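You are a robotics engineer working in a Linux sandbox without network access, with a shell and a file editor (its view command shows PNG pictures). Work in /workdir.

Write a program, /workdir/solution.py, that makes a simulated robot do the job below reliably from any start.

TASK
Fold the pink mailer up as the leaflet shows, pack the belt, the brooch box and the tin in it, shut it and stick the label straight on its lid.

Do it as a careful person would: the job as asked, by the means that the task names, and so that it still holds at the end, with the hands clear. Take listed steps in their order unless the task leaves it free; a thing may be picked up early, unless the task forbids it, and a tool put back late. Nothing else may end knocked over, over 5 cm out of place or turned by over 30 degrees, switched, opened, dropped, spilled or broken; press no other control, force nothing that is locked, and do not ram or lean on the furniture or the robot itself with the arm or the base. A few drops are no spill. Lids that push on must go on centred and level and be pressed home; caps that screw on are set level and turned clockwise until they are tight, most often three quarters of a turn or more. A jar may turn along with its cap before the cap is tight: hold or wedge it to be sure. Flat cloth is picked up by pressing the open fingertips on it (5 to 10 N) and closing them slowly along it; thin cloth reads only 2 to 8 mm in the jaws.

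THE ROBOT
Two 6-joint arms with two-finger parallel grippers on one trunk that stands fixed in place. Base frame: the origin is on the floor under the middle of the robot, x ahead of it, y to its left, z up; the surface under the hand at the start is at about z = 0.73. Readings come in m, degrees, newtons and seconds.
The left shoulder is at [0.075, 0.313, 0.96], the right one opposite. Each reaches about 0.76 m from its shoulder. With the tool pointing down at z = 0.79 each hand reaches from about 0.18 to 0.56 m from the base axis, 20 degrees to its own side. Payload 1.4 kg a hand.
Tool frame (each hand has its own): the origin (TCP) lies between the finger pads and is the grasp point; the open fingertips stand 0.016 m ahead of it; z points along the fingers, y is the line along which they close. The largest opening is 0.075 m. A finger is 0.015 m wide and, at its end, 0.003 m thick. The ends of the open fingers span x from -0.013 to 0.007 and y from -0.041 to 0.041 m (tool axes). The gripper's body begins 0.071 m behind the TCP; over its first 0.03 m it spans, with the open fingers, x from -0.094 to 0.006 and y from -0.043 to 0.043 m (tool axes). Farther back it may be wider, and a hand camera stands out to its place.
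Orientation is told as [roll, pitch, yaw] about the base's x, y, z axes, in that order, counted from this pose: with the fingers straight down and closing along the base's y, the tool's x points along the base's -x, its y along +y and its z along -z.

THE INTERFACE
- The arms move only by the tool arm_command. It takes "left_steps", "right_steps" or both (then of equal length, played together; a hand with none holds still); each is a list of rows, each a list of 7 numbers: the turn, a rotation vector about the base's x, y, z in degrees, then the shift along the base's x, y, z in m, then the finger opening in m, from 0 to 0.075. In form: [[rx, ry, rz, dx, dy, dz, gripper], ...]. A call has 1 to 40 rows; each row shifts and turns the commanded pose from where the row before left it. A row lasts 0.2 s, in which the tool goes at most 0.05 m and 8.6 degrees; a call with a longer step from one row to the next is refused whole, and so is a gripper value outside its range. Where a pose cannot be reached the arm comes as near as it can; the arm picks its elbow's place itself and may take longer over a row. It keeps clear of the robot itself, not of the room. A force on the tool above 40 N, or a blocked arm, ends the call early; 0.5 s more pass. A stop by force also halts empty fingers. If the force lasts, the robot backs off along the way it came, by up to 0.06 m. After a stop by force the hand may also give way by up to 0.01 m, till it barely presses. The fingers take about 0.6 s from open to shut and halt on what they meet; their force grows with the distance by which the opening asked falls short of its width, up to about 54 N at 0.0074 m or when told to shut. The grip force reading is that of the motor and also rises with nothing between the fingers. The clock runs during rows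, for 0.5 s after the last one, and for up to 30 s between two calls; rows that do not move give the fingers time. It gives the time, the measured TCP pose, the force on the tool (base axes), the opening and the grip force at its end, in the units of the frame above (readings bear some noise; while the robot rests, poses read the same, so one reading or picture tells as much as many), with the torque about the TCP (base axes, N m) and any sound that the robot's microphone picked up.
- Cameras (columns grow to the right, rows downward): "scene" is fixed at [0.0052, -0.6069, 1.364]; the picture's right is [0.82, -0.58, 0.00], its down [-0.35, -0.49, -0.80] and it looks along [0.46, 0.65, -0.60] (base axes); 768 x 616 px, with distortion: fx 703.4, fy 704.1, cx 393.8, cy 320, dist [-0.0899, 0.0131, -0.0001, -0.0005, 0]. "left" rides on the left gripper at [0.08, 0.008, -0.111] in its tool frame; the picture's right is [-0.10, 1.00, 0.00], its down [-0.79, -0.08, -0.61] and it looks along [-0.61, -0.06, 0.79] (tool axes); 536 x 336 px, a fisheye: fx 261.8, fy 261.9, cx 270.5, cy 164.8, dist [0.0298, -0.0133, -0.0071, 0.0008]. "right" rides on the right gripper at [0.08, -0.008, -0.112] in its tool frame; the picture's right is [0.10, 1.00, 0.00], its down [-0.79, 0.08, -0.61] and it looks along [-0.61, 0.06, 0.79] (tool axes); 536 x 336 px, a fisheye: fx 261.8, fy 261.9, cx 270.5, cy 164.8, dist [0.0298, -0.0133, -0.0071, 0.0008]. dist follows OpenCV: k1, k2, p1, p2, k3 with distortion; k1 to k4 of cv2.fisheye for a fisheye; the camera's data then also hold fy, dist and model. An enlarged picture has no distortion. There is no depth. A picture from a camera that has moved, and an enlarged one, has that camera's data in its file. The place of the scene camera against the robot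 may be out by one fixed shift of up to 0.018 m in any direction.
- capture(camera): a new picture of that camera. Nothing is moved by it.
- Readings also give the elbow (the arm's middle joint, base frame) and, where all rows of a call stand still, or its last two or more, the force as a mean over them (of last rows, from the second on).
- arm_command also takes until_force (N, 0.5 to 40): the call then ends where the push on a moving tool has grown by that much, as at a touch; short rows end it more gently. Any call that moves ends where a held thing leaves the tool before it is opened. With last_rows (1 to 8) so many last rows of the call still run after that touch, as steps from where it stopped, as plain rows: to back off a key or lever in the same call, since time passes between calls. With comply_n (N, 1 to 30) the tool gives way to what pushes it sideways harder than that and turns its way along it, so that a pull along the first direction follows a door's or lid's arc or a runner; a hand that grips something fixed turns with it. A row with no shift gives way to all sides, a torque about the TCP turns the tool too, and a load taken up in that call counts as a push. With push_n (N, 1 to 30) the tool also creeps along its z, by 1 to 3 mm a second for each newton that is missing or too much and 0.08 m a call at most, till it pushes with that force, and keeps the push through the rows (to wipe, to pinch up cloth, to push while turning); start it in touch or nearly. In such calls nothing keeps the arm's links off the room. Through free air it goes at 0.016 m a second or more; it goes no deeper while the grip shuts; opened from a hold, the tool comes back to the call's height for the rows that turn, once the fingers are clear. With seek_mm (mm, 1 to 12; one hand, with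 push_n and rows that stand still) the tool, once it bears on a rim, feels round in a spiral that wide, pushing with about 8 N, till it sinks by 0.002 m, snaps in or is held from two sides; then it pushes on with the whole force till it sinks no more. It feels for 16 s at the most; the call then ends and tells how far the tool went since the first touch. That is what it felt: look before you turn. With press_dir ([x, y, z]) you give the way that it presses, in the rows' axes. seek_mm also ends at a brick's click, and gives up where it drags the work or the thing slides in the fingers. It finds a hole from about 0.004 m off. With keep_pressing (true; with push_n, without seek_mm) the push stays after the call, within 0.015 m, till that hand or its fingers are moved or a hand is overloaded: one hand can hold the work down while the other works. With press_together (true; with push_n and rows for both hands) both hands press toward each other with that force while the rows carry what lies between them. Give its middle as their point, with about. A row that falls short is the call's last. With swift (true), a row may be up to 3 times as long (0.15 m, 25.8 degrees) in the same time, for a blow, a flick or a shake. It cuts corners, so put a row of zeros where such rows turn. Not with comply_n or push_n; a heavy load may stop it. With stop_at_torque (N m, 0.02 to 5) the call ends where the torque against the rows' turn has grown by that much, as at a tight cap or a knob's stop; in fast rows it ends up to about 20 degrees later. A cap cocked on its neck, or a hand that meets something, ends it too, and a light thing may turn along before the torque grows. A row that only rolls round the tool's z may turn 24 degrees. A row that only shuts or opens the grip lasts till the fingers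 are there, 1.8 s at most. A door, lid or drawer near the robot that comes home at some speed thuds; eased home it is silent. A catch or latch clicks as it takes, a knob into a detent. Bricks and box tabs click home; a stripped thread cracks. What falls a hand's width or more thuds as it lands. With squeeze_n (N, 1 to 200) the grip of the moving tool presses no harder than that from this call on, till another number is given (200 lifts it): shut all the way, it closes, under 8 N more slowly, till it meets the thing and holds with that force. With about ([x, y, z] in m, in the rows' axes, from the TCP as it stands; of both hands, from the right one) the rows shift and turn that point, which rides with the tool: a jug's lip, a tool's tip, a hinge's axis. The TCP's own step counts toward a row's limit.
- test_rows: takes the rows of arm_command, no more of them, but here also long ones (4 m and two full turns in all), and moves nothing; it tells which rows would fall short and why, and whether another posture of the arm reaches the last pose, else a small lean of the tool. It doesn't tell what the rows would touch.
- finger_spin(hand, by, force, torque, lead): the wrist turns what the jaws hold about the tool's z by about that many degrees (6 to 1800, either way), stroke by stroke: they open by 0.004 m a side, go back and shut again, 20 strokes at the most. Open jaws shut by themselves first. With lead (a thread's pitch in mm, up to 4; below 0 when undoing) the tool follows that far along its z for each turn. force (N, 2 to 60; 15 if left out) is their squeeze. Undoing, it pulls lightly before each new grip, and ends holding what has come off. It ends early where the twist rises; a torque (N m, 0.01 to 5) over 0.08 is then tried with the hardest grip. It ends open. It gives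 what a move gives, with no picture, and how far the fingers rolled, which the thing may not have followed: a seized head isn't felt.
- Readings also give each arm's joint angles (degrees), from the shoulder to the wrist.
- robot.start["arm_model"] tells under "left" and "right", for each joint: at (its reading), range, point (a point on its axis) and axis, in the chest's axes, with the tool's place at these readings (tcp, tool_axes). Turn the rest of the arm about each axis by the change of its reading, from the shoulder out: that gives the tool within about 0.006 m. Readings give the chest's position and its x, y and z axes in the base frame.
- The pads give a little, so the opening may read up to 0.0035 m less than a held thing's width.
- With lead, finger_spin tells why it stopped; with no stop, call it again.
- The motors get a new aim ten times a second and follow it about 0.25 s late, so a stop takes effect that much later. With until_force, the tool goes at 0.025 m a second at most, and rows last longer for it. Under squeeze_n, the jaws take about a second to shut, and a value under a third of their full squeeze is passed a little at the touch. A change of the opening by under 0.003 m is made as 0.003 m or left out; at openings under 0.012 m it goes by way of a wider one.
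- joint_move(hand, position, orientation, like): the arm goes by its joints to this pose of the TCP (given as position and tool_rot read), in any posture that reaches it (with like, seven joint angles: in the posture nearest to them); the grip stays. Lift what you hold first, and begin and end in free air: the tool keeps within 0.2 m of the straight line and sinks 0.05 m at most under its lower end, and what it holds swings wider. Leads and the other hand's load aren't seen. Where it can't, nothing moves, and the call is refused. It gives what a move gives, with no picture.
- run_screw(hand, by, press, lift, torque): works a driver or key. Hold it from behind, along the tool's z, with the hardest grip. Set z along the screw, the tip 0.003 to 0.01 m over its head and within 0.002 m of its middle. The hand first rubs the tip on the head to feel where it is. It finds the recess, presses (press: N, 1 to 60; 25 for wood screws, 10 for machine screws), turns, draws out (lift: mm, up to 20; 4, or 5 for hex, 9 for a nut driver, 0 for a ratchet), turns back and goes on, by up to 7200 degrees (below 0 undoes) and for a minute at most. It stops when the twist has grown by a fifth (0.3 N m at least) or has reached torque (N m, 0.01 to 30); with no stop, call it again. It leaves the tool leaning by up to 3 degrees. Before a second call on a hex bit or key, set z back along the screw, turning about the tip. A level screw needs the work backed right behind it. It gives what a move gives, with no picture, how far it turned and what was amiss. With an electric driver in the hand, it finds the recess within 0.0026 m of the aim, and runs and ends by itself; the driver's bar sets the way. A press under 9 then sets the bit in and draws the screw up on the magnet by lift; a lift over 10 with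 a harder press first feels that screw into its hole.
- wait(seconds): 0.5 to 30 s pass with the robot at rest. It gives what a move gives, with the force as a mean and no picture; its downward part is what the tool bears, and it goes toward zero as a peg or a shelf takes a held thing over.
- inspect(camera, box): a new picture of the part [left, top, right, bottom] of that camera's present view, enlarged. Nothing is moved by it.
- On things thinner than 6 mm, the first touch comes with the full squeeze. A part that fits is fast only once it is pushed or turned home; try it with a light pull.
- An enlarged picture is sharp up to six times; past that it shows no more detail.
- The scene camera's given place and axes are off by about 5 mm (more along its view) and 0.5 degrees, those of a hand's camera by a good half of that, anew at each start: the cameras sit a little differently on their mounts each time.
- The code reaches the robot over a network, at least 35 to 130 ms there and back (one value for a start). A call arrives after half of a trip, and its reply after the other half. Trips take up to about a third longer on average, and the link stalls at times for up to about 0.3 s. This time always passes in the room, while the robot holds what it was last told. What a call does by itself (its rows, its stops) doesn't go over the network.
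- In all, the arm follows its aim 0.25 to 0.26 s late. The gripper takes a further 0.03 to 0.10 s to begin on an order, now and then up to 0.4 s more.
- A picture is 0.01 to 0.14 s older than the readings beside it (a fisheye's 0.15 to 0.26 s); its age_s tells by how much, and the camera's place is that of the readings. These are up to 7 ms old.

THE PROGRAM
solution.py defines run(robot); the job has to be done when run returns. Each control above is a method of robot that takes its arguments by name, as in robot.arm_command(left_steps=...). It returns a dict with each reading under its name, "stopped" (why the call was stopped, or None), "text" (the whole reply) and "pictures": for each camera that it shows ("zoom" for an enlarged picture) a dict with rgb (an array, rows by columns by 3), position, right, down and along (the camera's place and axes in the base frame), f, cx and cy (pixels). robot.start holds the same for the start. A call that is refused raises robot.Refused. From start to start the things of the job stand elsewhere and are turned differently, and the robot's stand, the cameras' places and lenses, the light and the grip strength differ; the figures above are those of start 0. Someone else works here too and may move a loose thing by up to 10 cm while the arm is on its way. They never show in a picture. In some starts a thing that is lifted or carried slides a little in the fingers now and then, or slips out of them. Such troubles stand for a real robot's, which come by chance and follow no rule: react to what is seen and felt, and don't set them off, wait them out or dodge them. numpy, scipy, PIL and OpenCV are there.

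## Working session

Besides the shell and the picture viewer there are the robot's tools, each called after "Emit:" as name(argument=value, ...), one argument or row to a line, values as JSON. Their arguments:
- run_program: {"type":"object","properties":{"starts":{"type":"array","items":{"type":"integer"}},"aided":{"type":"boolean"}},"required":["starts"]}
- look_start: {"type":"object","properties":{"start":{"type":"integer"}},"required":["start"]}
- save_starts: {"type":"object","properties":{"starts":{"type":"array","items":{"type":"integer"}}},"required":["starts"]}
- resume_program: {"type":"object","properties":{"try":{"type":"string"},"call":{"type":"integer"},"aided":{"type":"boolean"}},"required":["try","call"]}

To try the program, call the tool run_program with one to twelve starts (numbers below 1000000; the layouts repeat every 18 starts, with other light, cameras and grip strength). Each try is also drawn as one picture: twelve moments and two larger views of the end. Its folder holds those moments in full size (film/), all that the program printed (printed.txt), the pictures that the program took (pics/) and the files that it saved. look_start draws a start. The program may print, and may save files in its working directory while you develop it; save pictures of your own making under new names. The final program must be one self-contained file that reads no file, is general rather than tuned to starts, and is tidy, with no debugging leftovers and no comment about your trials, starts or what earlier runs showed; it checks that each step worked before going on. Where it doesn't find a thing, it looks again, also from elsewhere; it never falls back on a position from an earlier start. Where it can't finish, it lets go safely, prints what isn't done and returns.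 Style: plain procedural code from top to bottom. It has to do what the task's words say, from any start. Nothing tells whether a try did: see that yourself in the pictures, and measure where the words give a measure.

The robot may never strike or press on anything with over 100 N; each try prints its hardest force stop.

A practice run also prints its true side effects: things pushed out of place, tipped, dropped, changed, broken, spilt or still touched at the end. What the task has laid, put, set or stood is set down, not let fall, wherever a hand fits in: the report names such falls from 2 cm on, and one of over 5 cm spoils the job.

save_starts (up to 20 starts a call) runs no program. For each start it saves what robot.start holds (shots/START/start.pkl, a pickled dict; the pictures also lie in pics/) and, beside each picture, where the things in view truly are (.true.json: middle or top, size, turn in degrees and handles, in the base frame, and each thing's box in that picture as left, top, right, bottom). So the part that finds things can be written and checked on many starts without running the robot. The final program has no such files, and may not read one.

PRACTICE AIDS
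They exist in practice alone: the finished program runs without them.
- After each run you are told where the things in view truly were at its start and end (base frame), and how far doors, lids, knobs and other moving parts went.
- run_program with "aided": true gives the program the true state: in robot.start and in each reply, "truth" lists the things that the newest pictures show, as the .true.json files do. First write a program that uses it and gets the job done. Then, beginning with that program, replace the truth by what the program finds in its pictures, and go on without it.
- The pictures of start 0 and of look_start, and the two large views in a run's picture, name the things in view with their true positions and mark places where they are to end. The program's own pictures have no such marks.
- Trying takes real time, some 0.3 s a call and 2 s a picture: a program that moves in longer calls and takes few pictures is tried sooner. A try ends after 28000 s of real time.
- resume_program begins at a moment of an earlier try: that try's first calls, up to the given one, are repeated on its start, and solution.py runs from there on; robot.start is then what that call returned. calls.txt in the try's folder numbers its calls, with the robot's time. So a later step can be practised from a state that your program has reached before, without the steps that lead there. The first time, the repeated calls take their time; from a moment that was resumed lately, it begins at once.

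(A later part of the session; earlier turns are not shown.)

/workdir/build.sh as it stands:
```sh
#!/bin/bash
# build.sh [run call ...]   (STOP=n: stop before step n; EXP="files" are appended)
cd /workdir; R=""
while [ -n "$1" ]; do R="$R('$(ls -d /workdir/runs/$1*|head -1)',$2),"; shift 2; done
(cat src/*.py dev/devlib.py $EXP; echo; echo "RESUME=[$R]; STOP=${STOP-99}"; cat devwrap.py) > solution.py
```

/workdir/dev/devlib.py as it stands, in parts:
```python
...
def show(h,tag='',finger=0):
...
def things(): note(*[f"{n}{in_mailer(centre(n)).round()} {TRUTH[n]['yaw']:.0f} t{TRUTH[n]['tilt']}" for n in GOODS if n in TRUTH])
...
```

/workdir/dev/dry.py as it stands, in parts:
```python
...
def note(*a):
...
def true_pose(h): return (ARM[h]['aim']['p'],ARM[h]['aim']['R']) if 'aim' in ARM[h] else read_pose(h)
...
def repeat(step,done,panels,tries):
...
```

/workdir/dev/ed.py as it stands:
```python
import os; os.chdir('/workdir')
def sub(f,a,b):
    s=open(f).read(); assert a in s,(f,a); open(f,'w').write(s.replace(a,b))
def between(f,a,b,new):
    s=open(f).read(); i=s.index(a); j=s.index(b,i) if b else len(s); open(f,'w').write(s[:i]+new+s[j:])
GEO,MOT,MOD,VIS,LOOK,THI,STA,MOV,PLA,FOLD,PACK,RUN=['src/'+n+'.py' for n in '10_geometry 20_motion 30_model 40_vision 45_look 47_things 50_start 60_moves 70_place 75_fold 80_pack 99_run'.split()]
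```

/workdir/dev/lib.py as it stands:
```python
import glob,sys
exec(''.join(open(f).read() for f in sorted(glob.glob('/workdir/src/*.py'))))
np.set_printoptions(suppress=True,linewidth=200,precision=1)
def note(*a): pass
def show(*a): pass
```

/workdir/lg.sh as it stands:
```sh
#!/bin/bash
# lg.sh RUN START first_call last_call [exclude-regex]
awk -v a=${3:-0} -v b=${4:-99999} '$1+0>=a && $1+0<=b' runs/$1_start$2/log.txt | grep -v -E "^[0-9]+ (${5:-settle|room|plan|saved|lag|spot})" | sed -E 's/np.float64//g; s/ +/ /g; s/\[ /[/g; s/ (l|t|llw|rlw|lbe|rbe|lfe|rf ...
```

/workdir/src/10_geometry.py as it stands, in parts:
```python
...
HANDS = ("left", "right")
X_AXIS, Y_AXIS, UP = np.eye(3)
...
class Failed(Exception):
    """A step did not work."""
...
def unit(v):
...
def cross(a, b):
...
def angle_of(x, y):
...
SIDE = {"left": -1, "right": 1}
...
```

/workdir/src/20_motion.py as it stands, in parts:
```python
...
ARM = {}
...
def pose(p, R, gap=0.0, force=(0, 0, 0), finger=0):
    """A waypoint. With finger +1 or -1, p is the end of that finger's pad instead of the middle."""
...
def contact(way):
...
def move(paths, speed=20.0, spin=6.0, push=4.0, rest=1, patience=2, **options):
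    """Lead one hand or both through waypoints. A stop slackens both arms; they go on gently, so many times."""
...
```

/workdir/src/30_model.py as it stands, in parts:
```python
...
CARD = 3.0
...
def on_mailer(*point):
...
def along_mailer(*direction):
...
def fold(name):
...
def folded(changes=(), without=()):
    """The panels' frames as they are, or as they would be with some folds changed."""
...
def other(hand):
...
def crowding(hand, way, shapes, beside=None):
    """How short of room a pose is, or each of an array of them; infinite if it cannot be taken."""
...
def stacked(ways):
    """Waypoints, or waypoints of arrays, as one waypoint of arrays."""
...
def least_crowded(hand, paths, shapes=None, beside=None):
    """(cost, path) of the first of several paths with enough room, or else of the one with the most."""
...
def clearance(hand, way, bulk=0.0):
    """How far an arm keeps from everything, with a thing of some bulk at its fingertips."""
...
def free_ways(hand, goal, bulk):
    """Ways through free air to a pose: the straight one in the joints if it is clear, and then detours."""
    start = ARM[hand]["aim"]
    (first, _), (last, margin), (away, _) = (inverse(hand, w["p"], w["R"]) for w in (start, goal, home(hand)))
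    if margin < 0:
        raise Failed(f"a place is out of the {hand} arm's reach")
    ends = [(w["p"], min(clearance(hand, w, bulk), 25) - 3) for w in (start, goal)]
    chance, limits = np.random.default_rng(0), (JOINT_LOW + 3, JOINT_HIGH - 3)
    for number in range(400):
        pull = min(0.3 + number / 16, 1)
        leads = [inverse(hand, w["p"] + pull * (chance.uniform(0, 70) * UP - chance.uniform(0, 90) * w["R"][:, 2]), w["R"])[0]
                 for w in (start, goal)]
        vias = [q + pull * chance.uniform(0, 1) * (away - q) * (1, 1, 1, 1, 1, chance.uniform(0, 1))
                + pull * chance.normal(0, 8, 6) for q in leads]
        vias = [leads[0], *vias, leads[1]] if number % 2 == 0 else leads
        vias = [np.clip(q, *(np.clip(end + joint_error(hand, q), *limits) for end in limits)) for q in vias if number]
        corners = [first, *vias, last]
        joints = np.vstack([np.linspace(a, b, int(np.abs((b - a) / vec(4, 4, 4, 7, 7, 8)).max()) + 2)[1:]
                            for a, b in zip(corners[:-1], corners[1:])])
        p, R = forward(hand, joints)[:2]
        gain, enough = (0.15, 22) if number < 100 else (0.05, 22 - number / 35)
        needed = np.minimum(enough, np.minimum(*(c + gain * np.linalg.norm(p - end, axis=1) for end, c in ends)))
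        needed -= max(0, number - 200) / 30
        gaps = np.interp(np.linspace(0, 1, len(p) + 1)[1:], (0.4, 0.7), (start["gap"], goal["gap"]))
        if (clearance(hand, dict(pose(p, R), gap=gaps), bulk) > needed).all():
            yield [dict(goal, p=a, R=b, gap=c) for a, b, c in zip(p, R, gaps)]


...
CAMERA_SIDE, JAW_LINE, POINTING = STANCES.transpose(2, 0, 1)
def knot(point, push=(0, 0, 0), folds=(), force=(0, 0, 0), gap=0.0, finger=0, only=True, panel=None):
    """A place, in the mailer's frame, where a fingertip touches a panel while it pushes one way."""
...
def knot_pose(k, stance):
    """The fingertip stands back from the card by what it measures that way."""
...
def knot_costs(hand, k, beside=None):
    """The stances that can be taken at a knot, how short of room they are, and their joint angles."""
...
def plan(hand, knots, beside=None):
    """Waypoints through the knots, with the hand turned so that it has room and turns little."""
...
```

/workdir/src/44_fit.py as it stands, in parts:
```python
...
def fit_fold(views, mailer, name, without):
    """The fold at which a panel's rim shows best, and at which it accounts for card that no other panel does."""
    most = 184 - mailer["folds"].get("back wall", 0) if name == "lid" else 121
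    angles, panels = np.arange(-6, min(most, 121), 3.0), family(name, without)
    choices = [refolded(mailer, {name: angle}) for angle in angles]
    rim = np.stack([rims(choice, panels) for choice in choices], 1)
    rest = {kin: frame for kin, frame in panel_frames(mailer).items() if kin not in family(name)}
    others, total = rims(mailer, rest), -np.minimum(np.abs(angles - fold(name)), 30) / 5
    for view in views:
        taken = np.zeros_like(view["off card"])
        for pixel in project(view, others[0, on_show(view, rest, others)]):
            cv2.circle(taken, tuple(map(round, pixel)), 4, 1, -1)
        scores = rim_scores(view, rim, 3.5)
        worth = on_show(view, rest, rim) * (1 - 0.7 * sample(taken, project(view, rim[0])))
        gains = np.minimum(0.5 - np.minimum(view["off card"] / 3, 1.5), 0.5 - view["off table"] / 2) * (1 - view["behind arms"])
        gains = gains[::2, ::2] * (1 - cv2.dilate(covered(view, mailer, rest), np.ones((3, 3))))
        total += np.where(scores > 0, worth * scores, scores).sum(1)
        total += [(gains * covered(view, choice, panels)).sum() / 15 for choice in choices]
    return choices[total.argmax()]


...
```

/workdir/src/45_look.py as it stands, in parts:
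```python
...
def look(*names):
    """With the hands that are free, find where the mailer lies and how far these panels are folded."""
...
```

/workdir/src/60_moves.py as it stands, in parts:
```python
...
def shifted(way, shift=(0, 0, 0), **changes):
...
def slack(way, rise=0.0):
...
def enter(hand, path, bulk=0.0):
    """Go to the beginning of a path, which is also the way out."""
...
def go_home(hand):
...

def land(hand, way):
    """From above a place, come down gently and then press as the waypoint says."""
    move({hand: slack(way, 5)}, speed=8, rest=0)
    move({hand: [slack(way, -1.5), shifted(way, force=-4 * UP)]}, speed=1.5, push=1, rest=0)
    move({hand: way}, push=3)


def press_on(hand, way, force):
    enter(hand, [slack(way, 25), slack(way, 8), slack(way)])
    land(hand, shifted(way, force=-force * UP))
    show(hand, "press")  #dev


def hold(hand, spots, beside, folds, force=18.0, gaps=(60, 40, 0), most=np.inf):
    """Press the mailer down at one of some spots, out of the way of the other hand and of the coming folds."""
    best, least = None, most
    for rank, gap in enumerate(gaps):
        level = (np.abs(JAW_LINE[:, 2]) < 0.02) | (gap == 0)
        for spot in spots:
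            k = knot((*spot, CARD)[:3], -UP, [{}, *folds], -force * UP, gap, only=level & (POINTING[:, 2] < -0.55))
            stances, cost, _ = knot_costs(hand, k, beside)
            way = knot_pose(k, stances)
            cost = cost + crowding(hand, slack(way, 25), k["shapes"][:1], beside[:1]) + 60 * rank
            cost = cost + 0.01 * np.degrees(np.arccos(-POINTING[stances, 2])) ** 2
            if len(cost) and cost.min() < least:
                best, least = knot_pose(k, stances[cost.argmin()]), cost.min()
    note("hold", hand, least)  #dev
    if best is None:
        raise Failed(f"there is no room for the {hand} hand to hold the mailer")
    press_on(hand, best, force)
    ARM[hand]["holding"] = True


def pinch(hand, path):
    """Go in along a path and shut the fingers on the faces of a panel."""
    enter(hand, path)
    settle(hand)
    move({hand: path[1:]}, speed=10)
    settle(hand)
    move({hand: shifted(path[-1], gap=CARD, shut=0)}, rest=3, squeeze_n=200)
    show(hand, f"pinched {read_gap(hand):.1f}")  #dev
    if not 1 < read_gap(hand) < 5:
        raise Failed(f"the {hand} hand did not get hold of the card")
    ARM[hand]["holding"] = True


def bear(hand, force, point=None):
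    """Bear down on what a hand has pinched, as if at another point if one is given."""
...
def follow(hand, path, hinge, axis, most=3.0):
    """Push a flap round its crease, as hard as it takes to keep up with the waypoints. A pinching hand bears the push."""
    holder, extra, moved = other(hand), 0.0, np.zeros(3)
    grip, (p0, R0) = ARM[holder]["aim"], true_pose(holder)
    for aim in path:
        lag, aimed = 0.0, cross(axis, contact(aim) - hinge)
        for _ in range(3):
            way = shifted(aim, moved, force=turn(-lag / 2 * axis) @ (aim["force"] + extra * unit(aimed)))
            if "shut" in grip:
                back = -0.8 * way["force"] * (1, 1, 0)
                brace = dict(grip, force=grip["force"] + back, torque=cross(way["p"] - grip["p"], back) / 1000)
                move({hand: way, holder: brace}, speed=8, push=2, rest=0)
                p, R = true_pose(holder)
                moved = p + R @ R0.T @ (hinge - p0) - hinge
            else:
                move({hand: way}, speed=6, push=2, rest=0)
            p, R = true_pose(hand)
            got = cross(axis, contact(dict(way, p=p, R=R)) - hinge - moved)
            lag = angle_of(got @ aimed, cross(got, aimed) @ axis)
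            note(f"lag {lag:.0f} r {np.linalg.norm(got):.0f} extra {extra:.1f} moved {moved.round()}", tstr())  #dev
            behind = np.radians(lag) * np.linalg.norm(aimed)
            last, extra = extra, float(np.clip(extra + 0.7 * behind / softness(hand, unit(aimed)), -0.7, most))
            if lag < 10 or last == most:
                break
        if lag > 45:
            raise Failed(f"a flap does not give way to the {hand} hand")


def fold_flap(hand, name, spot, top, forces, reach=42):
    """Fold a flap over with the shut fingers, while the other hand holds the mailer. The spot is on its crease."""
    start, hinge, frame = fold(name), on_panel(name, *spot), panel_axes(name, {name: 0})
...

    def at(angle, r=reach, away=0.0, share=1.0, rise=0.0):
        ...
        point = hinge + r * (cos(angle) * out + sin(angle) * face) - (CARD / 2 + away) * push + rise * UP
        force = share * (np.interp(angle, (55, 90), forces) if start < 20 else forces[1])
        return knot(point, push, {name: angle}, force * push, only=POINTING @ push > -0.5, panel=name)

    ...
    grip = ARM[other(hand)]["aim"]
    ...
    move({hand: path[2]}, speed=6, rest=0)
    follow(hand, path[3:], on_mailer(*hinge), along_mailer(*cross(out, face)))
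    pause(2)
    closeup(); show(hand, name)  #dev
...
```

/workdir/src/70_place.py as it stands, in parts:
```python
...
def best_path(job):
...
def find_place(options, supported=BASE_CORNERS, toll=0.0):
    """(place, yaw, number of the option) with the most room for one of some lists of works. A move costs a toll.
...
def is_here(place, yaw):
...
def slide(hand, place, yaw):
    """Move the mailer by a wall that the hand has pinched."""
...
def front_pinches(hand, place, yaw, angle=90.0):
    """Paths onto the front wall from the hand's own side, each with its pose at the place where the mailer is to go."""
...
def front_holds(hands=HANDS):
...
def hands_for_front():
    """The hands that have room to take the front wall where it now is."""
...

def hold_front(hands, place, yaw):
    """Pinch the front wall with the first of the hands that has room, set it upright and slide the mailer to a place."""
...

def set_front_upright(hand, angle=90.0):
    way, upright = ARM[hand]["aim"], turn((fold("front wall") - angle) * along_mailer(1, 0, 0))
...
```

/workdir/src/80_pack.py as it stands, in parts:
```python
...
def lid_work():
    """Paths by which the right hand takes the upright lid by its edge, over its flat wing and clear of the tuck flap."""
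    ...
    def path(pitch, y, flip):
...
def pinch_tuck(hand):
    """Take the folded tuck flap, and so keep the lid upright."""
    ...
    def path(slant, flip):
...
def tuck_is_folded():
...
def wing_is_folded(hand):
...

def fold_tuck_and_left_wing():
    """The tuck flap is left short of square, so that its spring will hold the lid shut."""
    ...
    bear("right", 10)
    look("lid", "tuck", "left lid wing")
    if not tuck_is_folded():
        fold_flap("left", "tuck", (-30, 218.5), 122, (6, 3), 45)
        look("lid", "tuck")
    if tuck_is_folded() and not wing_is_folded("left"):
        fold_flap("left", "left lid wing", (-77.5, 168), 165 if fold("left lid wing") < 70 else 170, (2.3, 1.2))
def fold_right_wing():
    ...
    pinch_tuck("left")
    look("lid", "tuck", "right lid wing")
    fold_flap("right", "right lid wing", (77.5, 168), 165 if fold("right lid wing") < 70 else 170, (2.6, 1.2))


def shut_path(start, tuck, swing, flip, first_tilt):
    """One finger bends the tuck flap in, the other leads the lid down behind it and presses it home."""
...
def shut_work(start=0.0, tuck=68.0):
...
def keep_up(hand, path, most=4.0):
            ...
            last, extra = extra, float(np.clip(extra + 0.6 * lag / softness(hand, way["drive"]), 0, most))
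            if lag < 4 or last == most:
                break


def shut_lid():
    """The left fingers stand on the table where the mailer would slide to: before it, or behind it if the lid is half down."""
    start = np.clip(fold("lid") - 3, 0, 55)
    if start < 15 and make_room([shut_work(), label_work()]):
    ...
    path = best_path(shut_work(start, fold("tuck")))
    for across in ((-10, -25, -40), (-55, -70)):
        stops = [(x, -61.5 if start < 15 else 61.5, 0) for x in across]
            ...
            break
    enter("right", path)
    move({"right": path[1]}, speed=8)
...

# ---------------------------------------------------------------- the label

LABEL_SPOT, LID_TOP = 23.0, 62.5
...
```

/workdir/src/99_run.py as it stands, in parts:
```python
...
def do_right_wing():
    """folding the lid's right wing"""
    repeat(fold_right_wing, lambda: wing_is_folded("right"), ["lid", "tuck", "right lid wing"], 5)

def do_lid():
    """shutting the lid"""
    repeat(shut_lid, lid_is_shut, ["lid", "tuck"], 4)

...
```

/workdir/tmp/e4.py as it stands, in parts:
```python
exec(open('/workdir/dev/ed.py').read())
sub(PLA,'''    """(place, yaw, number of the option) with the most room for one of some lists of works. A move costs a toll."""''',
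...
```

```bash
cd /workdir && python3 - <<'E'
exec(open('/workdir/dev/ed.py').read())
# 1 tuck: surges
sub(MOV,'''        lag, aimed = 0.0, cross(axis, contact(aim) - hinge)
        for _ in range(3):
''','''        lag, aimed = 0.0, cross(axis, contact(aim) - hinge)
        if angle_of(got @ aimed, cross(aimed, got) @ axis) > 24:
            continue
        for _ in range(3):
''')
sub(MOV,'''    holder, extra, moved = other(hand), 0.0, np.zeros(3)
''','''    holder, extra, moved, got = other(hand), 0.0, np.zeros(3), cross(axis, contact(path[0]) - hinge)
''')
sub(MOV,'''def fold_flap(hand, name, spot, top, forces, reach=42):
    """Fold a flap over with the shut fingers, while the other hand holds the mailer. The spot is on its crease."""''',
'''def fold_flap(hand, name, spot, top, forces, reach=42, surges=()):
    """Fold a flap over with the shut fingers, while the other hand holds the mailer. The spot is on its crease.

    At a stiff crease the fingers stay where they are, and their force surges by these factors, till it gives.
    """''')
sub(MOV,"if start < 20 else forces[1])","if start < 40 else forces[1])")
sub(MOV,'''    follow(hand, path[3:], on_mailer(*hinge), along_mailer(*cross(out, face)))
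''','''    first = 3 + np.abs(angles - 36).argmin()
    harder = [dict(path[first], force=surge * path[first]["force"]) for surge in surges if start < 40]
    follow(hand, path[3:first + 1] + harder + path[first + 1:], on_mailer(*hinge), along_mailer(*cross(out, face)))
''')
sub(PACK,'122, (6, 3), 45)','122, (6, 3), 45, (1.15, 1.3, 1.45, 1.6, 1.75))')
sub(PACK,'''    look("lid", "tuck", "left lid wing")
''','''    look("lid", "tuck")
''')
sub(PACK,'''    look("lid", "tuck", "right lid wing")
''','''    look("lid", "tuck")
''')
# 7 lid range while held
sub('src/44_fit.py','''    most = 184 - mailer["folds"].get("back wall", 0) if name == "lid" else 121
''','''    held = any(ARM[hand]["way_out"] for hand in HANDS)
    most = 121 if name != "lid" else fold(name) + 15 if held else 184 - mailer["folds"].get("back wall", 0)
''')
# 2 slow near things
sub(MOD,'''        if (clearance(hand, dict(pose(p, R), gap=gaps), bulk) > needed).all():
            yield [dict(goal, p=a, R=b, gap=c) for a, b, c in zip(p, R, gaps)]
''','''        room = clearance(hand, dict(pose(p, R), gap=gaps), bulk)
        if (room > needed).all():
            ways = [dict(goal, p=a, R=b, gap=c) for a, b, c in zip(p, R, gaps)]
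            rows = np.where(np.minimum(room, np.r_[room[1:], room[-1]]) < 16, 3, 1)
            yield [between(a, b, (k + 1) / count) for a, b, count in zip([slack(start), *ways], ways, rows) for k in range(count)]
''')
sub(MOD,'''and then detours."""''','''and then detours. They go slowly close to things."""''')
# 3/4 press_on check, holding_pose
between(MOV,'def land(hand, way):','def pinch(hand, path):','''def land(hand, way):
    """From above a place, come down gently and then press as the waypoint says."""
    move({hand: slack(way, 5)}, speed=8, rest=0)
    if np.linalg.norm(true_pose(hand)[0] - slack(way, 5)["p"]) > 15:
        raise Failed(f"something is in the {hand} hand's way")
    move({hand: [slack(way, -1.5), shifted(way, force=-4 * UP)]}, speed=1.5, push=1, rest=0)
    move({hand: way}, push=3)


def press_on(hand, way, force, entry=25 * UP):
    enter(hand, [shifted(slack(way), entry), slack(way, 8), slack(way)])
    land(hand, shifted(way, force=-force * UP))
    show(hand, "press")  #dev


def holding_pose(hand, spots, beside, folds, force, gaps, entry=25 * UP, toll=0.0):
    """A pose to press at one of some spots, out of the way of the other hand and of the coming folds, or None.

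    Each spot costs a toll more than the one before it.
    """
    best, least = None, np.inf
    for (rank, gap), (number, spot) in product(enumerate(gaps), enumerate(spots)):
        level = (np.abs(JAW_LINE[:, 2]) < 0.02) | (gap == 0)
        k = knot((*spot, CARD)[:3], -UP, [{}, *folds], -force * UP, gap, only=level & (POINTING[:, 2] < -0.55))
        stances, cost, _ = knot_costs(hand, k, beside)
        cost = cost + crowding(hand, shifted(slack(knot_pose(k, stances)), entry), k["shapes"][:1], beside[:1])
        cost = cost + 0.01 * np.degrees(np.arccos(-POINTING[stances, 2])) ** 2 + 60 * rank + toll * number
        if len(cost) and cost.min() < least:
            best, least = knot_pose(k, stances[cost.argmin()]), cost.min()
    note("hold", hand, least)  #dev
    return best


def hold(hand, spots, beside, folds, force=18.0, gaps=(60, 40, 0)):
    """Press the mailer down while the other hand works on it."""
    way = holding_pose(hand, spots, beside, folds, force, gaps)
    if way is None:
        raise Failed(f"there is no room for the {hand} hand to hold the mailer")
    press_on(hand, way, force)
    ARM[hand]["holding"] = True


''')
between(PACK,'    for across in ((-10, -25, -40), (-55, -70)):','    enter("right", path)','''    side = -1 if start < 15 else 1
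    entry, stops = along_mailer(0, 20 * side, 22), [(x, 61.5 * side, 0) for x in (-25, -40, -55, -70)]
    stop = holding_pose("left", stops, path[::2], [{"lid": 45, "tuck": 120}], 10, (0,), entry, 60)
    if stop:
        press_on("left", stop, 10, entry)
''')
# 5
sub(PACK,'''            if lag < 4 or last == most:
                break


def shut_lid''','''            if lag < 4 or last == most:
                break
        if lag > 18:
            raise Failed("the lid does not go down")


def shut_lid''')
# 6
sub(PACK,'''# ---------------------------------------------------------------- the label
''','''def close_mailer():
    """If the lid has been bent but still stands, its flaps may have opened, and are then folded again."""
    if 4 < fold("lid") < 18:
        look("lid", "tuck", "left lid wing", "right lid wing")
        if not (tuck_is_folded() and wing_is_folded("left")):
            return fold_tuck_and_left_wing()
        if not wing_is_folded("right"):
            return fold_right_wing()
    shut_lid()


# ---------------------------------------------------------------- the label
''')
sub(RUN,'repeat(shut_lid, lid_is_shut, ["lid", "tuck"], 4)','repeat(close_mailer, lid_is_shut, ["lid", "tuck"], 7)')
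E
sed -n 40,60p src/50_start.py; sed -n 15,27p src/75_fold.py
export OMP_NUM_THREADS=1 OPENBLAS_NUM_THREADS=1; (timeout 280 python3 dev/dry.py 089_start52:1547 11 > tmp/dry_a.txt 2>&1;timeout 280 python3 dev/dry.py 089_start52:1654 11 >> tmp/dry_a.txt 2>&1; timeout 100 python3 dev/dry.py 089_start52:1768 11 >> tmp/dry_a.txt 2>&1  ) &  timeout 280 python3 dev/dry.py 13 > tmp/dry_b.txt 2>&1; wait; tail -n 14 tmp/dry_a.txt tmp/dry_b.txt
```

```text
    return [way for _, way in sorted(ways, key=lambda item: inverse(hand, item[1]["p"], item[1]["R"])[0][5])]


def touch_blank(hand):
    """Joint readings with the fingertips resting on the card, which tell their height."""
    touches = []
    for x, y in ((110, 0), (20, 120), (20, -85)):
        point = on_mailer(SIDE[hand] * x, y, CARD)
        tilts = [t for t in range(0, 50, 8) if inverse(hand, point + 30 * UP, leaning(hand, point, t))[1] > 12]
        ways = [pose(point, leaning(hand, point, tilt, roll)) for tilt in tilts for roll in (0, 50, -50)]
        ways = [way for way in ways if room_gaps(hand, way, []).min() > 25]
        if ways:
            press_on(hand, shifted(ways[0], overhang(ways[0]["R"]) * UP), 4)
            touches.append((hand, read_joints(hand), ARM[hand]["load"]))
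            release(hand)
    travel(hand, home(hand))
    return touches


def calibrate():
    """The blank, whose outline is known, serves to measure where the hands truly are."""

    return [at(25), at(5), at(down=16, share=0.3), at(0, 71, 16, 4, 0.3, shut=55),
            *(at(0, 71 - a / 12, 18 + a / 4, 4, 1, a, shut=55) for a in np.arange(0, 25, 4.0))]


def pry(hand, path):
    """Bend a flat panel up far enough for a finger to get under it."""
    enter(hand, path)
    move({hand: path[1]}, speed=8)
    settle(hand)
    land(hand, path[2])
    move({hand: path[3]}, speed=2, rest=4, squeeze_n=12)
    move({hand: path[4:]}, spin=3)
==> tmp/dry_a.txt <==
   do_lid place 35 [375.8   0.5 730.7] -84 0 rR2 hL242 !!l[-70. -81.  26.]-7[('l', 47.0, 54)] (7s)
   do_lid place 35 [361.   23.7 730.7] -101 0 rR0 hL213 (8s)
   do_lid FAILED there is no place where the hands have room

==> tmp/dry_b.txt <==
layout 13 (347, -66, -88)
   do_front_wall place 155 [358. -45. 730.] -90 0 place 4 [358. -45. 730.] -90 0 rR0 place 4 [358. -45. 730.] -90 0 rR2 hL5 (7s)
   do_back_wall place 33 [358. -45. 730.] -90 1 rL0 rR2 hL204 hL0 (5s)
   do_right_ears place 202 [358. -15. 730.] -90 0 rL0 pR163 pR466 (11s)
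   do_left_ears place 91 [358. -15. 730.] -90 0 rR0 pL163 pL110 (10s)
   do_left_side place 85 [358. -15. 730.] -90 0 rL9 rR0 (1s)
   do_right_side place 31 [358. -15. 730.] -90 0 rR49 place 33 [358. -15. 730.] -90 0 (1s)
   do_packing place 0 [358. -15. 730.] -90 0 rL0 place 0 [358. -15. 730.] -90 0 rL7 place 0 [358. -15. 730.] -90 0 rL0 (2s)
   do_left_flaps place 8 [358. -15. 730.] -90 0 rR0 pL0 pL58 (8s)
   do_right_wing place 8 [358. -15. 730.] -90 0 rL32 pR57 (5s)
   do_lid place 33 [358. -15. 730.] -90 0 rR8 hL235 !!l[-55. -82.  26.]-5[('l', 40.0, 67)] (9s)
   do_label place 26 [358. -15. 730.] -90 0 rR26 hL1 (2s)
```

```bash
cd /workdir && python3 - <<'E'
exec(open('/workdir/dev/ed.py').read())
sub(PACK,'holding_pose("left", stops, path[::2],','holding_pose("left", stops, path[-2::-2],')
E
export OMP_NUM_THREADS=1 OPENBLAS_NUM_THREADS=1; f(){ for s in $@; do c=$(grep "===== 10" runs/089_start$s/log.txt | cut -d' ' -f1); echo -n "$s "; python3 dev/dry.py 089_start$s:$c 11; done; }; f 51 52 53 54 55 > tmp/dry_a.txt 2>&1 & f 58 59 60 61 62 63 > tmp/dry_b.txt 2>&1; wait; cat tmp/dry_a.txt tmp/dry_b.txt; cat dev/explain.py
```

```text
51    do_lid place 27 [372.2 -13.9 730.2] -90 0 rR0 hL237 (10s)
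52    do_lid place 35 [375.8   0.5 730.7] -84 0 rR2 hL255 (10s)
53    do_lid place 26 [366.6   1.7 730.9] -90 0 rR0 hL311 (8s)
54    do_lid place 32 [386.1 -18.6 730.7] -90 0 rR0 hL134 (9s)
55    do_lid place 28 [374.8 -15.8 730. ] -90 0 rR0 hL214 (9s)
58    do_lid place 54 [378.5  15.2 730.7] -76 0 rR27 hL178 (8s)
59    do_lid place 55 [384.2  16.5 730.7] -76 0 rR18 hL172 (8s)
60    do_lid place 26 [364.6   0.6 730.2] -90 0 rR0 hL255 (10s)
61    do_lid place 22 [402.3 -18.8 730.5] -89 0 rR0 hL84 (7s)
62    do_lid place 51 [408.6 -33.1 730.4] -92 0 rR0 hL87 (7s)
63    do_lid place 52 [388.4  18.6 730.5] -76 0 rR20 hL174 (7s)
def describe(w):
    z=w['R'][:,2]@turn(MAILER['yaw']*UP); x=w['R'][:,0]@turn(MAILER['yaw']*UP)
    return f"p{in_mailer(w['p']).round()} tilt{np.degrees(np.arccos(-z[2])):.0f} head{np.degrees(np.arctan2(z[1],z[0])):.0f} cam{np.degrees(np.arctan2(x[1],x[0])):.0f} gap{w['gap']:.0f}"
def terms(hand,w,shapes,beside=None):
    o=as_commanded(hand,w); b=arm_balls(hand,w); beside=[ARM[other(hand)]['aim']] if beside is None else beside
    c=np.max([CARD_ROOM-card_gaps(b,f) for f in shapes],0) if shapes else np.zeros(1)
    return f"ik{min(inverse(hand,w['p'],w['R'])[1],inverse(hand,o['p'],o['R'])[1]):.0f} room{room_gaps(hand,w,[]).min():.0f} +hands{room_gaps(hand,w,beside).min():.0f} cardshort{c.max():.0f}@{GRIPPER[min(c.argmax(),len(GRIPPER)-1),:3].round()}"
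import os
V=os.environ.get('V')
_plan=plan
def plan(hand,knots,beside=None):
    ways=_plan(hand,knots,beside)
    for i,(k,w) in enumerate(zip(knots,ways)):
        if V or i in(0,len(ways)-1): print('   ',i,describe(w),terms(hand,w,k['shapes'],beside))
    return ways
_press_on=press_on
def press_on(hand,way,force):
    print('    press',describe(way),terms(hand,way,[folded()])); _press_on(hand,way,force)
_roomiest=roomiest
def roomiest(hand,paths,shapes=None,beside=None):
    paths=list(paths); sh=[folded()] if shapes is None else shapes
    try: p=_roomiest(hand,paths,shapes,beside); show=[p]
    except Failed: p=None; show=paths[:6]
    for q in show:
        w=max(q,key=lambda w:crowding(hand,w,sh,beside)); print('    worst',describe(w),terms(hand,w,sh,beside))
    if p is None: raise Failed("no room")
    return p
_knot_costs=knot_costs
def knot_costs(hand,k,beside=None):
    r=_knot_costs(hand,k,beside)
    if not len(r[0]):
        st=np.flatnonzero(k['only']); print('   no stance at',k['point'],'of',len(st))
        for i in st[::max(1,len(st)//5)][:6]:
            w=knot_pose(k,i); print('      ',describe(w),terms(hand,w,k['shapes'],beside))
    return r
_travel=travel
def travel(hand,goal,**k):
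    try: _travel(hand,goal,**k)
    except Failed:
        for w in(ARM[hand]['aim'],goal): print('   travel',describe(w),terms(hand,w,[folded()]),clearance(hand,w),inverse(hand,w['p'],w['R'])[0])
        raise
```

```bash
cd /workdir && sed -i 's/^def press_on(hand,way,force):/def press_on(hand,way,force,*e):/; s/_press_on(hand,way,force)$/_press_on(hand,way,force,*e)/' dev/explain.py; export OMP_NUM_THREADS=1 OPENBLAS_NUM_THREADS=1; f(){ for s in $@; do c=$(grep "===== 10" runs/089_start$s/log.txt | cut -d' ' -f1); echo -n "$s "; V=1 python3 dev/dry.py 089_start$s:$c 11 | grep press; done; }; f 51 52 53 > tmp/dry_a.txt 2>&1 & f 58 60 62 > tmp/dry_b.txt 2>&1; wait; cat tmp/dry_a.txt tmp/dry_b.txt; grep -h "===== 8" runs/089_start49/log.txt; ls runs/089_start49/state_12*
```

```text
51     press p[-40. -61.   3.] tilt45 head15 cam116 gap0 ik19 room9 +hands9 cardshort6@[ -8.  14. -70.]
52     press p[-70. -62.   4.] tilt56 head-0 cam108 gap0 ik17 room23 +hands23 cardshort6@[  1.   5. -30.]
53     press p[-70. -61.   3.] tilt45 head30 cam-38 gap0 ik18 room23 +hands23 cardshort9@[-79.  14. -70.]
58     press p[-40. -62.   4.] tilt45 head30 cam171 gap0 ik23 room15 +hands15 cardshort7@[  -9.   27. -102.]
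60     press p[-70. -62.   4.] tilt45 head30 cam171 gap0 ik16 room26 +hands26 cardshort5@[-31.  14. -70.]
62     press p[-40. -62.   2.] tilt45 head30 cam120 gap0 ik17 room18 +hands18 cardshort-3@[ 4.  2. -3.]
1255 ===== 8 do_left_flaps t=1416 real=1222
runs/089_start49/state_1246.pkl
runs/089_start49/state_1255.pkl
```

```bash
cd /workdir
./build.sh 089_start49 1255 089_start52 1654
```

```text
(no output)
```

Emit:
resume_program(
  try="089_start49",
  call=1255,
  aided=true,
)

```text
start 49: the program ran to its end; ended at 2056 s after 611 calls; force stops 0; side effects: none; picture: runs/090_start49/film.png
truly, at the start (base frame, m): pink mailer middle [0.347, -0.066, 0.731], turned -88.0 degrees; belt middle [0.309, 0.276, 0.744], turned -87.0 degrees; pink mailer inside top [0.351, -0.066, 0.733], turned -88.0 degrees; brooch box middle [0.389, 0.281, 0.744], turned -83.0 degrees; tin middle [0.469, 0.285, 0.744], turned -87.0 degrees; label middle [0.414, -0.302, 0.805], turned -121.0 degrees; pink mailer front wall middle [0.263, -0.068, 0.731], turned to 0.0 degrees (shut 90.0, open 0.0); pink mailer back wall middle [0.432, -0.064, 0.731], turned to -0.0 degrees (shut 90.0, open 0.0); pink mailer right outer wall middle [0.35, -0.185, 0.731], turned to -0.0 degrees (shut 90.0, open 0.0); pink mailer right front ear middle [0.267, -0.177, 0.731], turned to -0.0 degrees (shut 90.0, open 0.0); pink mailer left outer wall middle [0.344, 0.053, 0.731], turned to -0.0 degrees (shut 90.0, open 0.0); pink mailer left front ear middle [0.261, 0.041, 0.731], turned to -0.0 degrees (shut 90.0, open 0.0); pink mailer right wall top middle [0.351, -0.219, 0.731], turned to 0.0 degrees (shut 90.0, open 0.0); pink mailer right back ear middle [0.433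, -0.172, 0.731], turned to 0.0 degrees (shut 90.0, open 0.0); order tray middle [0.389, 0.281, 0.736], turned -87.0 degrees; pink mailer left back ear middle [0.427, 0.045, 0.731], turned to 0.0 degrees (shut 90.0, open 0.0)
truly, at the end (base frame, m): label middle [0.357, -0.038, 0.792], turned -95.0 degrees; order tray middle [0.389, 0.281, 0.736], turned -87.0 degrees; label feeder middle [0.453, -0.326, 0.767], turned -121.0 degrees; pink mailer right wall top middle [0.353, -0.094, 0.793], turned to 89.8 degrees (shut 90.0, open 0.0); pink mailer right outer wall middle [0.353, -0.098, 0.762], turned to 89.5 degrees (shut 90.0, open 0.0); pink mailer right inner wall middle [0.353, -0.09, 0.763], turned to 89.5 degrees (shut 90.0, open 0.0); pink mailer right lid wing middle [0.355, -0.087, 0.768], turned to 89.0 degrees (shut 90.0, open 0.0); pink mailer left wall top middle [0.369, 0.075, 0.793], turned to 87.3 degrees (shut 90.0, open 0.0); pink mailer left outer wall middle [0.369, 0.079, 0.762], turned to 89.5 degrees (shut 90.0, open 0.0); pink mailer left inner wall middle [0.368, 0.072, 0.763], turned to 92.0 degrees (shut 90.0, open 0.0); pink mailer left lid wing middle [0.369, 0.066, 0.768], turned to 92.0 degrees (shut 90.0, open 0.0); pink mailer lid middle [0.361, -0.009, 0.79], turned to 91.4 degrees (shut 90.0, open 0.0); pink mailer front wall middle [0.307, -0.004, 0.762], turned to 89.4 degrees (shut 90.0, open 0.0); pink mailer tuck flap middle [0.31, -0.005, 0.761], turned to 88.1 degrees (shut 90.0, open 0.0); pink mailer back wall middle [0.414, -0.014, 0.762], turned to 91.1 degrees (shut 90.0, open 0.0)
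truly, parts that move: pink mailer front wall turns from 90 (shut) to 0 (open) degrees: 0 at the start, 0 to 139.3 on the way, 89.4 at the end; pink mailer back wall turns from 90 (shut) to 0 (open) degrees: -0 at the start, -0 to 142.4 on the way, 91.1 at the end; pink mailer right outer wall turns from 90 (shut) to 0 (open) degrees: -0 at the start, -0 to 90.4 on the way, 89.5 at the end; pink mailer right front ear turns from 90 (shut) to 0 (open) degrees: -0 at the start, -9.2 to 160.8 on the way, 89.5 at the end; pink mailer left outer wall turns from 90 (shut) to 0 (open) degrees: -0 at the start, -0 to 90.4 on the way, 89.5 at the end; pink mailer left front ear turns from 90 (shut) to 0 (open) degrees: -0 at the start, -9.2 to 161.1 on the way, 89.5 at the end; pink mailer right wall top turns from 90 (shut) to 0 (open) degrees: 0 at the start, -0.5 to 98.3 on the way, 89.8 at the end; pink mailer right back ear turns from 90 (shut) to 0 (open) degrees: 0 at the start, -5.1 to 151.5 on the way, 89.5 at the end
```

Emit:
resume_program(
  try="089_start52",
  call=1654,
  aided=true,
)

```text
start 52: the program ran to its end; ended at 2560 s after 420 calls; force stops 0; side effects: none; picture: runs/091_start52/film.png
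truly, at the start (base frame, m): pink mailer middle [0.414, -0.095, 0.731], turned -99.0 degrees; belt middle [0.361, 0.319, 0.744], turned -96.0 degrees; pink mailer inside top [0.418, -0.096, 0.733], turned -99.0 degrees; brooch box middle [0.44, 0.311, 0.744], turned -92.0 degrees; tin middle [0.52, 0.304, 0.744], turned -96.0 degrees; label middle [0.493, -0.339, 0.805], turned -94.0 degrees; pink mailer front wall middle [0.33, -0.082, 0.731], turned to 0.0 degrees (shut 90.0, open 0.0); pink mailer right front ear middle [0.314, -0.189, 0.731], turned to -0.0 degrees (shut 90.0, open 0.0); pink mailer right outer wall middle [0.395, -0.213, 0.731], turned to -0.0 degrees (shut 90.0, open 0.0); pink mailer left front ear middle [0.349, 0.025, 0.731], turned to -0.0 degrees (shut 90.0, open 0.0); pink mailer right wall top middle [0.389, -0.246, 0.731], turned to 0.0 degrees (shut 90.0, open 0.0); pink mailer left outer wall middle [0.432, 0.022, 0.731], turned to -0.0 degrees (shut 90.0, open 0.0); pink mailer back wall middle [0.497, -0.109, 0.731], turned to -0.0 degrees (shut 90.0, open 0.0); pink mailer right inner wall middle [0.384, -0.279, 0.731], turned to 0.0 degrees (shut 90.0, open 0.0); pink mailer right back ear middle [0.478, -0.216, 0.731], turned to 0.0 degrees (shut 90.0, open 0.0); pink mailer left wall top middle [0.438, 0.056, 0.731], turned to 0.0 degrees (shut 90.0, open 0.0)
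truly, at the end (base frame, m): pink mailer middle [0.386, 0.071, 0.731], turned -89.0 degrees; belt middle [0.408, 0.122, 0.741], turned -120.0 degrees; tin middle [0.365, 0.076, 0.741], turned -98.0 degrees; label middle [0.493, -0.339, 0.805], turned -94.0 degrees; pink mailer left lid wing middle [0.405, 0.153, 0.839], turned to 77.1 degrees (shut 90.0, open 0.0); order tray middle [0.44, 0.311, 0.736], turned -96.0 degrees; pink mailer left wall top middle [0.384, 0.156, 0.793], turned to 88.8 degrees (shut 90.0, open 0.0); pink mailer left outer wall middle [0.384, 0.16, 0.762], turned to 89.5 degrees (shut 90.0, open 0.0); pink mailer left inner wall middle [0.384, 0.153, 0.763], turned to 90.5 degrees (shut 90.0, open 0.0); pink mailer tuck flap middle [0.388, 0.071, 0.891], turned to 82.6 degrees (shut 90.0, open 0.0); label feeder middle [0.538, -0.342, 0.767], turned -94.0 degrees; pink mailer lid middle [0.427, 0.072, 0.844], turned to 13.6 degrees (shut 90.0, open 0.0); pink mailer front wall middle [0.332, 0.07, 0.762], turned to 90.0 degrees (shut 90.0, open 0.0); pink mailer back wall middle [0.44, 0.072, 0.762], turned to 90.0 degrees (shut 90.0, open 0.0); pink mailer right lid wing middle [0.407, -0.004, 0.839], turned to 93.4 degrees (shut 90.0, open 0.0); pink mailer right wall top middle [0.387, -0.014, 0.793], turned to 89.2 degrees (shut 90.0, open 0.0)
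truly, parts that move: pink mailer front wall turns from 90 (shut) to 0 (open) degrees: 0 at the start, 0 to 142 on the way, 90 at the end; pink mailer right front ear turns from 90 (shut) to 0 (open) degrees: -0 at the start, -14.8 to 160.5 on the way, 89.5 at the end; pink mailer right outer wall turns from 90 (shut) to 0 (open) degrees: -0 at the start, -0 to 90.4 on the way, 89.5 at the end; pink mailer left front ear turns from 90 (shut) to 0 (open) degrees: -0 at the start, -14.8 to 155.5 on the way, 89.5 at the end; pink mailer right wall top turns from 90 (shut) to 0 (open) degrees: 0 at the start, -0.3 to 98.2 on the way, 89.2 at the end; pink mailer left outer wall turns from 90 (shut) to 0 (open) degrees: -0 at the start, -0.1 to 90.4 on the way, 89.5 at the end; pink mailer back wall turns from 90 (shut) to 0 (open) degrees: -0 at the start, -0.1 to 141.3 on the way, 90 at the end; pink mailer right inner wall turns from 90 (shut) to 0 (open) degrees: 0 at the start, 0 to 105.3 on the way, 90.1 at the end
Trouble: the right hand did not get hold of the card
Trouble: the right hand did not get hold of the card
Trouble: the right hand did not get hold of the card
Trouble: the right hand did not get hold of the card
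Trouble: there is no room to take hold of the front wall
Trouble: there is no room to take hold of the front wall
Trouble: there is no room to take hold of the front wall
FAILED do_lid Failed('it did not work in several tries')
```

```bash
cd /workdir; awk '$1>=1285 && /lag|tuck l/' runs/090_start49/log.txt | head -14 | sed -E 's/ (rbe|rfe|riw|row|rwt|lfe|lbe|low|bw|fw)=(89|90|91)//g' | cut -c1-120; W=200 ./lg.sh 091 52 1654 9999 "settle|saved|lag|spot" | sed -E 's/ (rbe|rfe|riw|row|rwt|lfe|lbe|low)=(89|90)//g' | cut -c1-150 | head -24
```

```text
1303 lag -10 r 43 extra 0.0 moved [ 2. -1. -1.] M[368 -11 732] -89 t1 llw=-1 rlw=2 t=16
1305 lag 2 r 41 extra -0.7 moved [ 1. -2. -0.] M[367 -11 732] -88 t1 llw=-1 rlw=2 t=16
1307 lag -1 r 42 extra -0.5 moved [ 1. -2. -0.] M[367 -12 732] -88 t0 llw=-1 rlw=2 t=20
1309 lag -7 r 42 extra -0.6 moved [ 2. -2. -0.] M[367 -12 732] -88 t0 llw=-1 rlw=3 t=26
1311 lag -11 r 42 extra -0.7 moved [ 2. -2. -0.] M[367 -12 732] -88 t0 llw=-1 rlw=3 t=32
1313 lag -29 r 53 extra -0.7 moved [ 6. -2. -1.] M[367 -12 733] -88 t2 llw=-1 l=1 rlw=4 t=56
1315 lag -39 r 60 extra -0.7 moved [11. -2. -1.] M[371  -9 736] -90 t5 llw=-1 l=3 rlw=2 t=31
1317 lag -21 r 46 extra -0.7 moved [ 5. -0. -0.] M[372  -9 734] -91 t3 llw=-1 l=2 t=27
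1319 lag -14 r 45 extra -0.7 moved [ 2. -0.  0.] M[371  -9 733] -91 t1 llw=-1 rlw=-1 t=26
1321 lag -15 r 46 extra -0.7 moved [0. 0. 0.] M[371  -9 732] -91 t1 llw=-1 lwt=88 rlw=-1 t=25
1323 lag -11 r 46 extra -0.7 moved [ 0. -0.  0.] M[371  -9 732] -91 t0 llw=-1 lwt=88 l=-1 rlw=-1 t=20
1325 tuck l aim [-30.1  16.7 149.8] is [-35.   19.5 141.1] M[371  -9 732] -91 t0 llw=-1 lwt=88 l=-1 rlw=-1 t=20
1353 lag -7 r 44 extra 0.0 moved [ 2. -2. -0.] M[369 -10 732] -89 t0 llw=10 lwt=88 l=-1 rlw=1
1355 lag 5 r 40 extra -0.7 moved [-0. -0. -0.] M[368 -11 732] -89 t0 llw=11 lwt=88 l=-1 rlw=1
1654 ===== 10 do_lid t=1962 real=1534
1677 LOOK 6 c=0.93 moved -0.3,-1.1,0.5 l:9 t:84 llw:74 rlw:93 | err 0.1,-0.4,0.4 | M[368 18 731] -102 t0 liw=90 llw=77 lwt=89 rlw=93
1677 place 9.1 [360. 24.3 730.7] -100.3 0
1677 room right 0.0
1701 pinched 0.0 r aim [63. 49. 93.1] is [63.1 49.3 92.5] M[374 31 731] -99 t0 bw=90 fw=90 l=12 rlw=94 t=83
1701 TROUBLE the right hand did not get hold of the card
1730 LOOK 6 c=0.93 moved -13.8,4.1,3.4 l:11 t:84 | err 0.3,0.4,-0.2 | M[374 31 731] -98 t0 liw=90 llw=77 lwt=89 rlw=94 t=83
1753 LOOK 6 c=0.95 moved -0.5,-0.6,0.1 l:10 t:84 llw:74 rlw:94 | err -0.2,-0.2,-0.1 | M[374 31 731] -98 t0 liw=90 llw=77 lwt=89 rlw=94 t=83
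1753 place 7.7 [366. 37.7 730.7] -96.8 0
1753 room right 0.0
1767 pinched 0.0 r aim [63. 48.4 93. ] is [63.2 46.5 92.8] M[379 44 731] -95 t0 bw=90 fw=90 l=12 rlw=94 t=83
1767 TROUBLE the right hand did not get hold of the card
1796 LOOK 6 c=0.94 moved -13.4,3.6,3.5 l:11 t:84 | err 0.1,-0.7,0.4 | M[380 44 731] -95 t0 fw=90 liw=90 llw=77 lwt=89 l=12 t=83
1819 LOOK 6 c=0.96 moved -0.0,-0.7,-0.0 l:11 t:84 llw:76 rlw:94 | err 0.1,-1.4,0.4 | M[380 44 731] -95 t0 fw=90 liw=90 llw=77 lwt=89 t=83
1819 place 8.7 [370.4 50.6 730.7] -93.3 0
1819 room right 0.0
1837 pinched 0.0 r aim [63. 48.2 93. ] is [62.7 48.9 92.8] M[382 58 731] -92 t0 bw=90 fw=90 l=13 rlw=94 t=83
1837 TROUBLE the right hand did not get hold of the card
1866 LOOK 6 c=0.96 moved -14.3,2.1,2.2 l:13 t:83 | err -0.1,-0.2,-0.4 | M[382 58 731] -92 t0 fw=90 liw=90 llw=77 lwt=89 l=13 t=83
1889 LOOK 6 c=0.95 moved -0.2,-0.0,0.3 l:13 t:83 llw:75 rlw:95 | err -0.3,-0.2,-0.1 | M[382 58 731] -92 t0 liw=90 llw=77 lwt=89 l=13 t=83
1889 place 12.6 [373.3 64.9 730.7] -90.8 0
1889 room right 0.0
1907 pinched 0.0 r aim [63. 46.9 92.7] is [63.2 47.3 91.5] M[386 71 731] -89 t0 bw=90 fw=90 l=14 rlw=94 t=83
1907 TROUBLE the right hand did not get hold of the card
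```

```bash
cd /workdir && grep -n "hold_front\|front_holds\|make_room" src/*.py | cut -c1-170; python3 - <<'E'
exec(open('/workdir/dev/ed.py').read())
sub(MOV,"np.interp(angle, (55, 90), forces)","np.interp(angle, (42, 70), forces)")
sub(MOV,'''    harder = [dict(path[first], force=surge * path[first]["force"]) for surge in surges if start < 40]
''','''    harder = [between(path[first], path[first + 1], k / len(surges)) for k in range(len(surges)) if start < 40]
    harder = [dict(way, force=surge * unit(way["force"])) for way, surge in zip(harder, surges)]
''')
sub(MOV,"At a stiff crease the fingers stay where they are, and their force surges by these factors, till it gives.","At a stiff crease the fingers go on slowly, with surges of so many newtons, till it gives.")
sub(PACK,'45, (1.15, 1.3, 1.45, 1.6, 1.75))','44, (6.8, 7.6, 8.4, 9.2, 10.2))')
between(PLA,'def hold_front(hands, place, yaw):','def set_front_upright','''def front_grip(hands, place, yaw):
    """(hand, path) to pinch the front wall by and take it to a place. The path is None if no hand has room."""
    lid = [{name: frame for name, frame in folded().items() if "lid" in name or name == "tuck"}]
    plans = [(*least_crowded(hand, (path for path in front_pinches(hand, place, yaw, fold("front wall"))
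                                    if crowding(hand, stacked(path[:2]), lid, []).max() < 500), [], []), hand) for hand in hands]
    _, path, hand = min(plans, key=lambda plan: plan[0])
    note("room", hand, _)  #dev
    return hand, path


def hold_front(hands, place, yaw):
    """Pinch the front wall with the hand that has most room, set it upright and slide the mailer to a place."""
    hand, path = front_grip(hands, place, yaw)
    if path is None:
        raise Failed("there is no room to take hold of the front wall")
    go_home(other(hand))
    pinch(hand, path[:2])
    set_front_upright(hand)
    slide(hand, place, yaw)
    return hand


def make_room(works, toll=80.0):
    """Slide the mailer by its front wall if it lies badly for some works, and a hand can. Tells whether it did."""
    place, yaw, _ = find_place([works + front_holds([hand]) for hand in hands_for_front()] or [works], toll=toll)
    if is_here(place, yaw) or front_grip(HANDS, place, yaw)[1] is None:
        return False
    hold_front(HANDS, place, yaw)
    return True


''')
between(PACK,'def fold_tuck_and_left_wing():','def shut_path','''def fold_wing(hand):
    """A wing is bent far over, so that it springs back to just beyond square."""
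    name = hand + " lid wing"
    fold_flap(hand, name, (77.5 * SIDE[hand], 168), 165 if fold(name) < 70 else 170, (2.45, 1.2))


def fold_tuck_and_left_wing():
    """The tuck flap is left short of square, so that its spring will hold the lid shut."""
    if make_room([lid_work(), shut_work()]):
        return
    pinch("right", best_path(lid_work()))
    bear("right", 10)
    look("lid", "tuck")
    if not tuck_is_folded():
        fold_flap("left", "tuck", (-30, 218.5), 122, (6, 3), 44, (6.8, 7.6, 8.4, 9.2, 10.2))
        look("lid", "tuck")
    if tuck_is_folded() and not wing_is_folded("left"):
        fold_wing("left")


def fold_last_wing(hand="right"):
    if make_room([lid_work(), shut_work()]):
        return
    pinch_tuck(other(hand))
    look("lid", "tuck")
    fold_wing(hand)


''')
between(PACK,'def close_mailer():','# ------------------------------------------------------------','''def close_mailer():
    """If the lid has been bent but still stands, a wing may have opened, and is then folded again."""
    if 4 < fold("lid") < 18:
        look("lid", "tuck", "left lid wing", "right lid wing")
        for hand in HANDS:
            if not wing_is_folded(hand):
                return fold_last_wing(hand)
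    shut_lid()


''')
sub(RUN,'repeat(fold_right_wing,','repeat(fold_last_wing,')
E
export OMP_NUM_THREADS=1 OPENBLAS_NUM_THREADS=1; (timeout 280 python3 dev/dry.py 089_start52:1654 11 > tmp/dry_a.txt 2>&1; timeout 100 python3 dev/dry.py 091_start52:1677 11 >> tmp/dry_a.txt 2>&1; timeout 100 python3 dev/dry.py 091_start52:1889 11 >> tmp/dry_a.txt 2>&1  ) &  timeout 280 python3 dev/dry.py 089_start49:1255 > tmp/dry_b.txt 2>&1; wait; tail -n 14 tmp/dry_a.txt tmp/dry_b.txt
```

```text
src/70_place.py:120:def front_holds(hands=HANDS):
src/70_place.py:126:    return [job["hand"] for job in front_holds(HANDS[::-1]) if choose(job, MAILER["place"], MAILER["yaw"], 900)[1]]
src/70_place.py:129:def hold_front(hands, place, yaw):
src/70_place.py:145:def make_room(works, toll=80.0):
src/70_place.py:147:    place, yaw, _ = find_place([works + front_holds([hand]) for hand in hands_for_front()] or [works], toll=toll)
src/70_place.py:148:    return not is_here(place, yaw) and bool(hold_front(HANDS, place, yaw))
src/75_fold.py:133:    options = [front_holds([other(hand)]) * flat + [back_work(hand, start)] for hand in HANDS]
src/75_fold.py:140:        if hold_front([other(hand)] if other(hand) in able else able, place, yaw) == hand or not flat:
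src/75_fold.py:206:    works = front_holds() + [work(hand, ear_approaches(hand))] + (roll_works(hand) if hand == "left" else [])
src/75_fold.py:207:    if hold_front(HANDS if hands_for_front() == [hand] else [other(hand)], *find_place([works])[:2]) == hand:
src/75_fold.py:360:    if make_room(roll_works("left"), 400):
src/80_pack.py:139:    if make_room([put_work()], 200):
src/80_pack.py:188:    if make_room([lid_work(), shut_work()]):
src/80_pack.py:201:    if make_room([lid_work(), shut_work()]):
src/80_pack.py:271:    if start < 15 and make_room([shut_work(), label_work()]):
==> tmp/dry_a.txt <==
   do_lid place 35 [361.   23.7 730.7] -101 0 rR0 hL218 (7s)
   do_lid place 9 [360.   24.3 730.7] -100 0 rRinf FAILED there is no room for the right hand to work
   do_lid place 13 [373.3  64.9 730.7] -91 0 rRinf FAILED there is no room for the right hand to work

==> tmp/dry_b.txt <==
   do_left_flaps place 2 [374.4 -13.9 730.3] -90 0 rR0 pL13 pL58 (8s)
   do_right_wing place 2 [374.4 -13.9 730.3] -90 0 rL8 pR52 (5s)
   do_lid place 28 [374.4 -13.9 730.3] -90 0 rR0 hL243 (8s)
   do_label place 28 [374.4 -13.9 730.3] -90 0 rR26 hL1 (1s)
```

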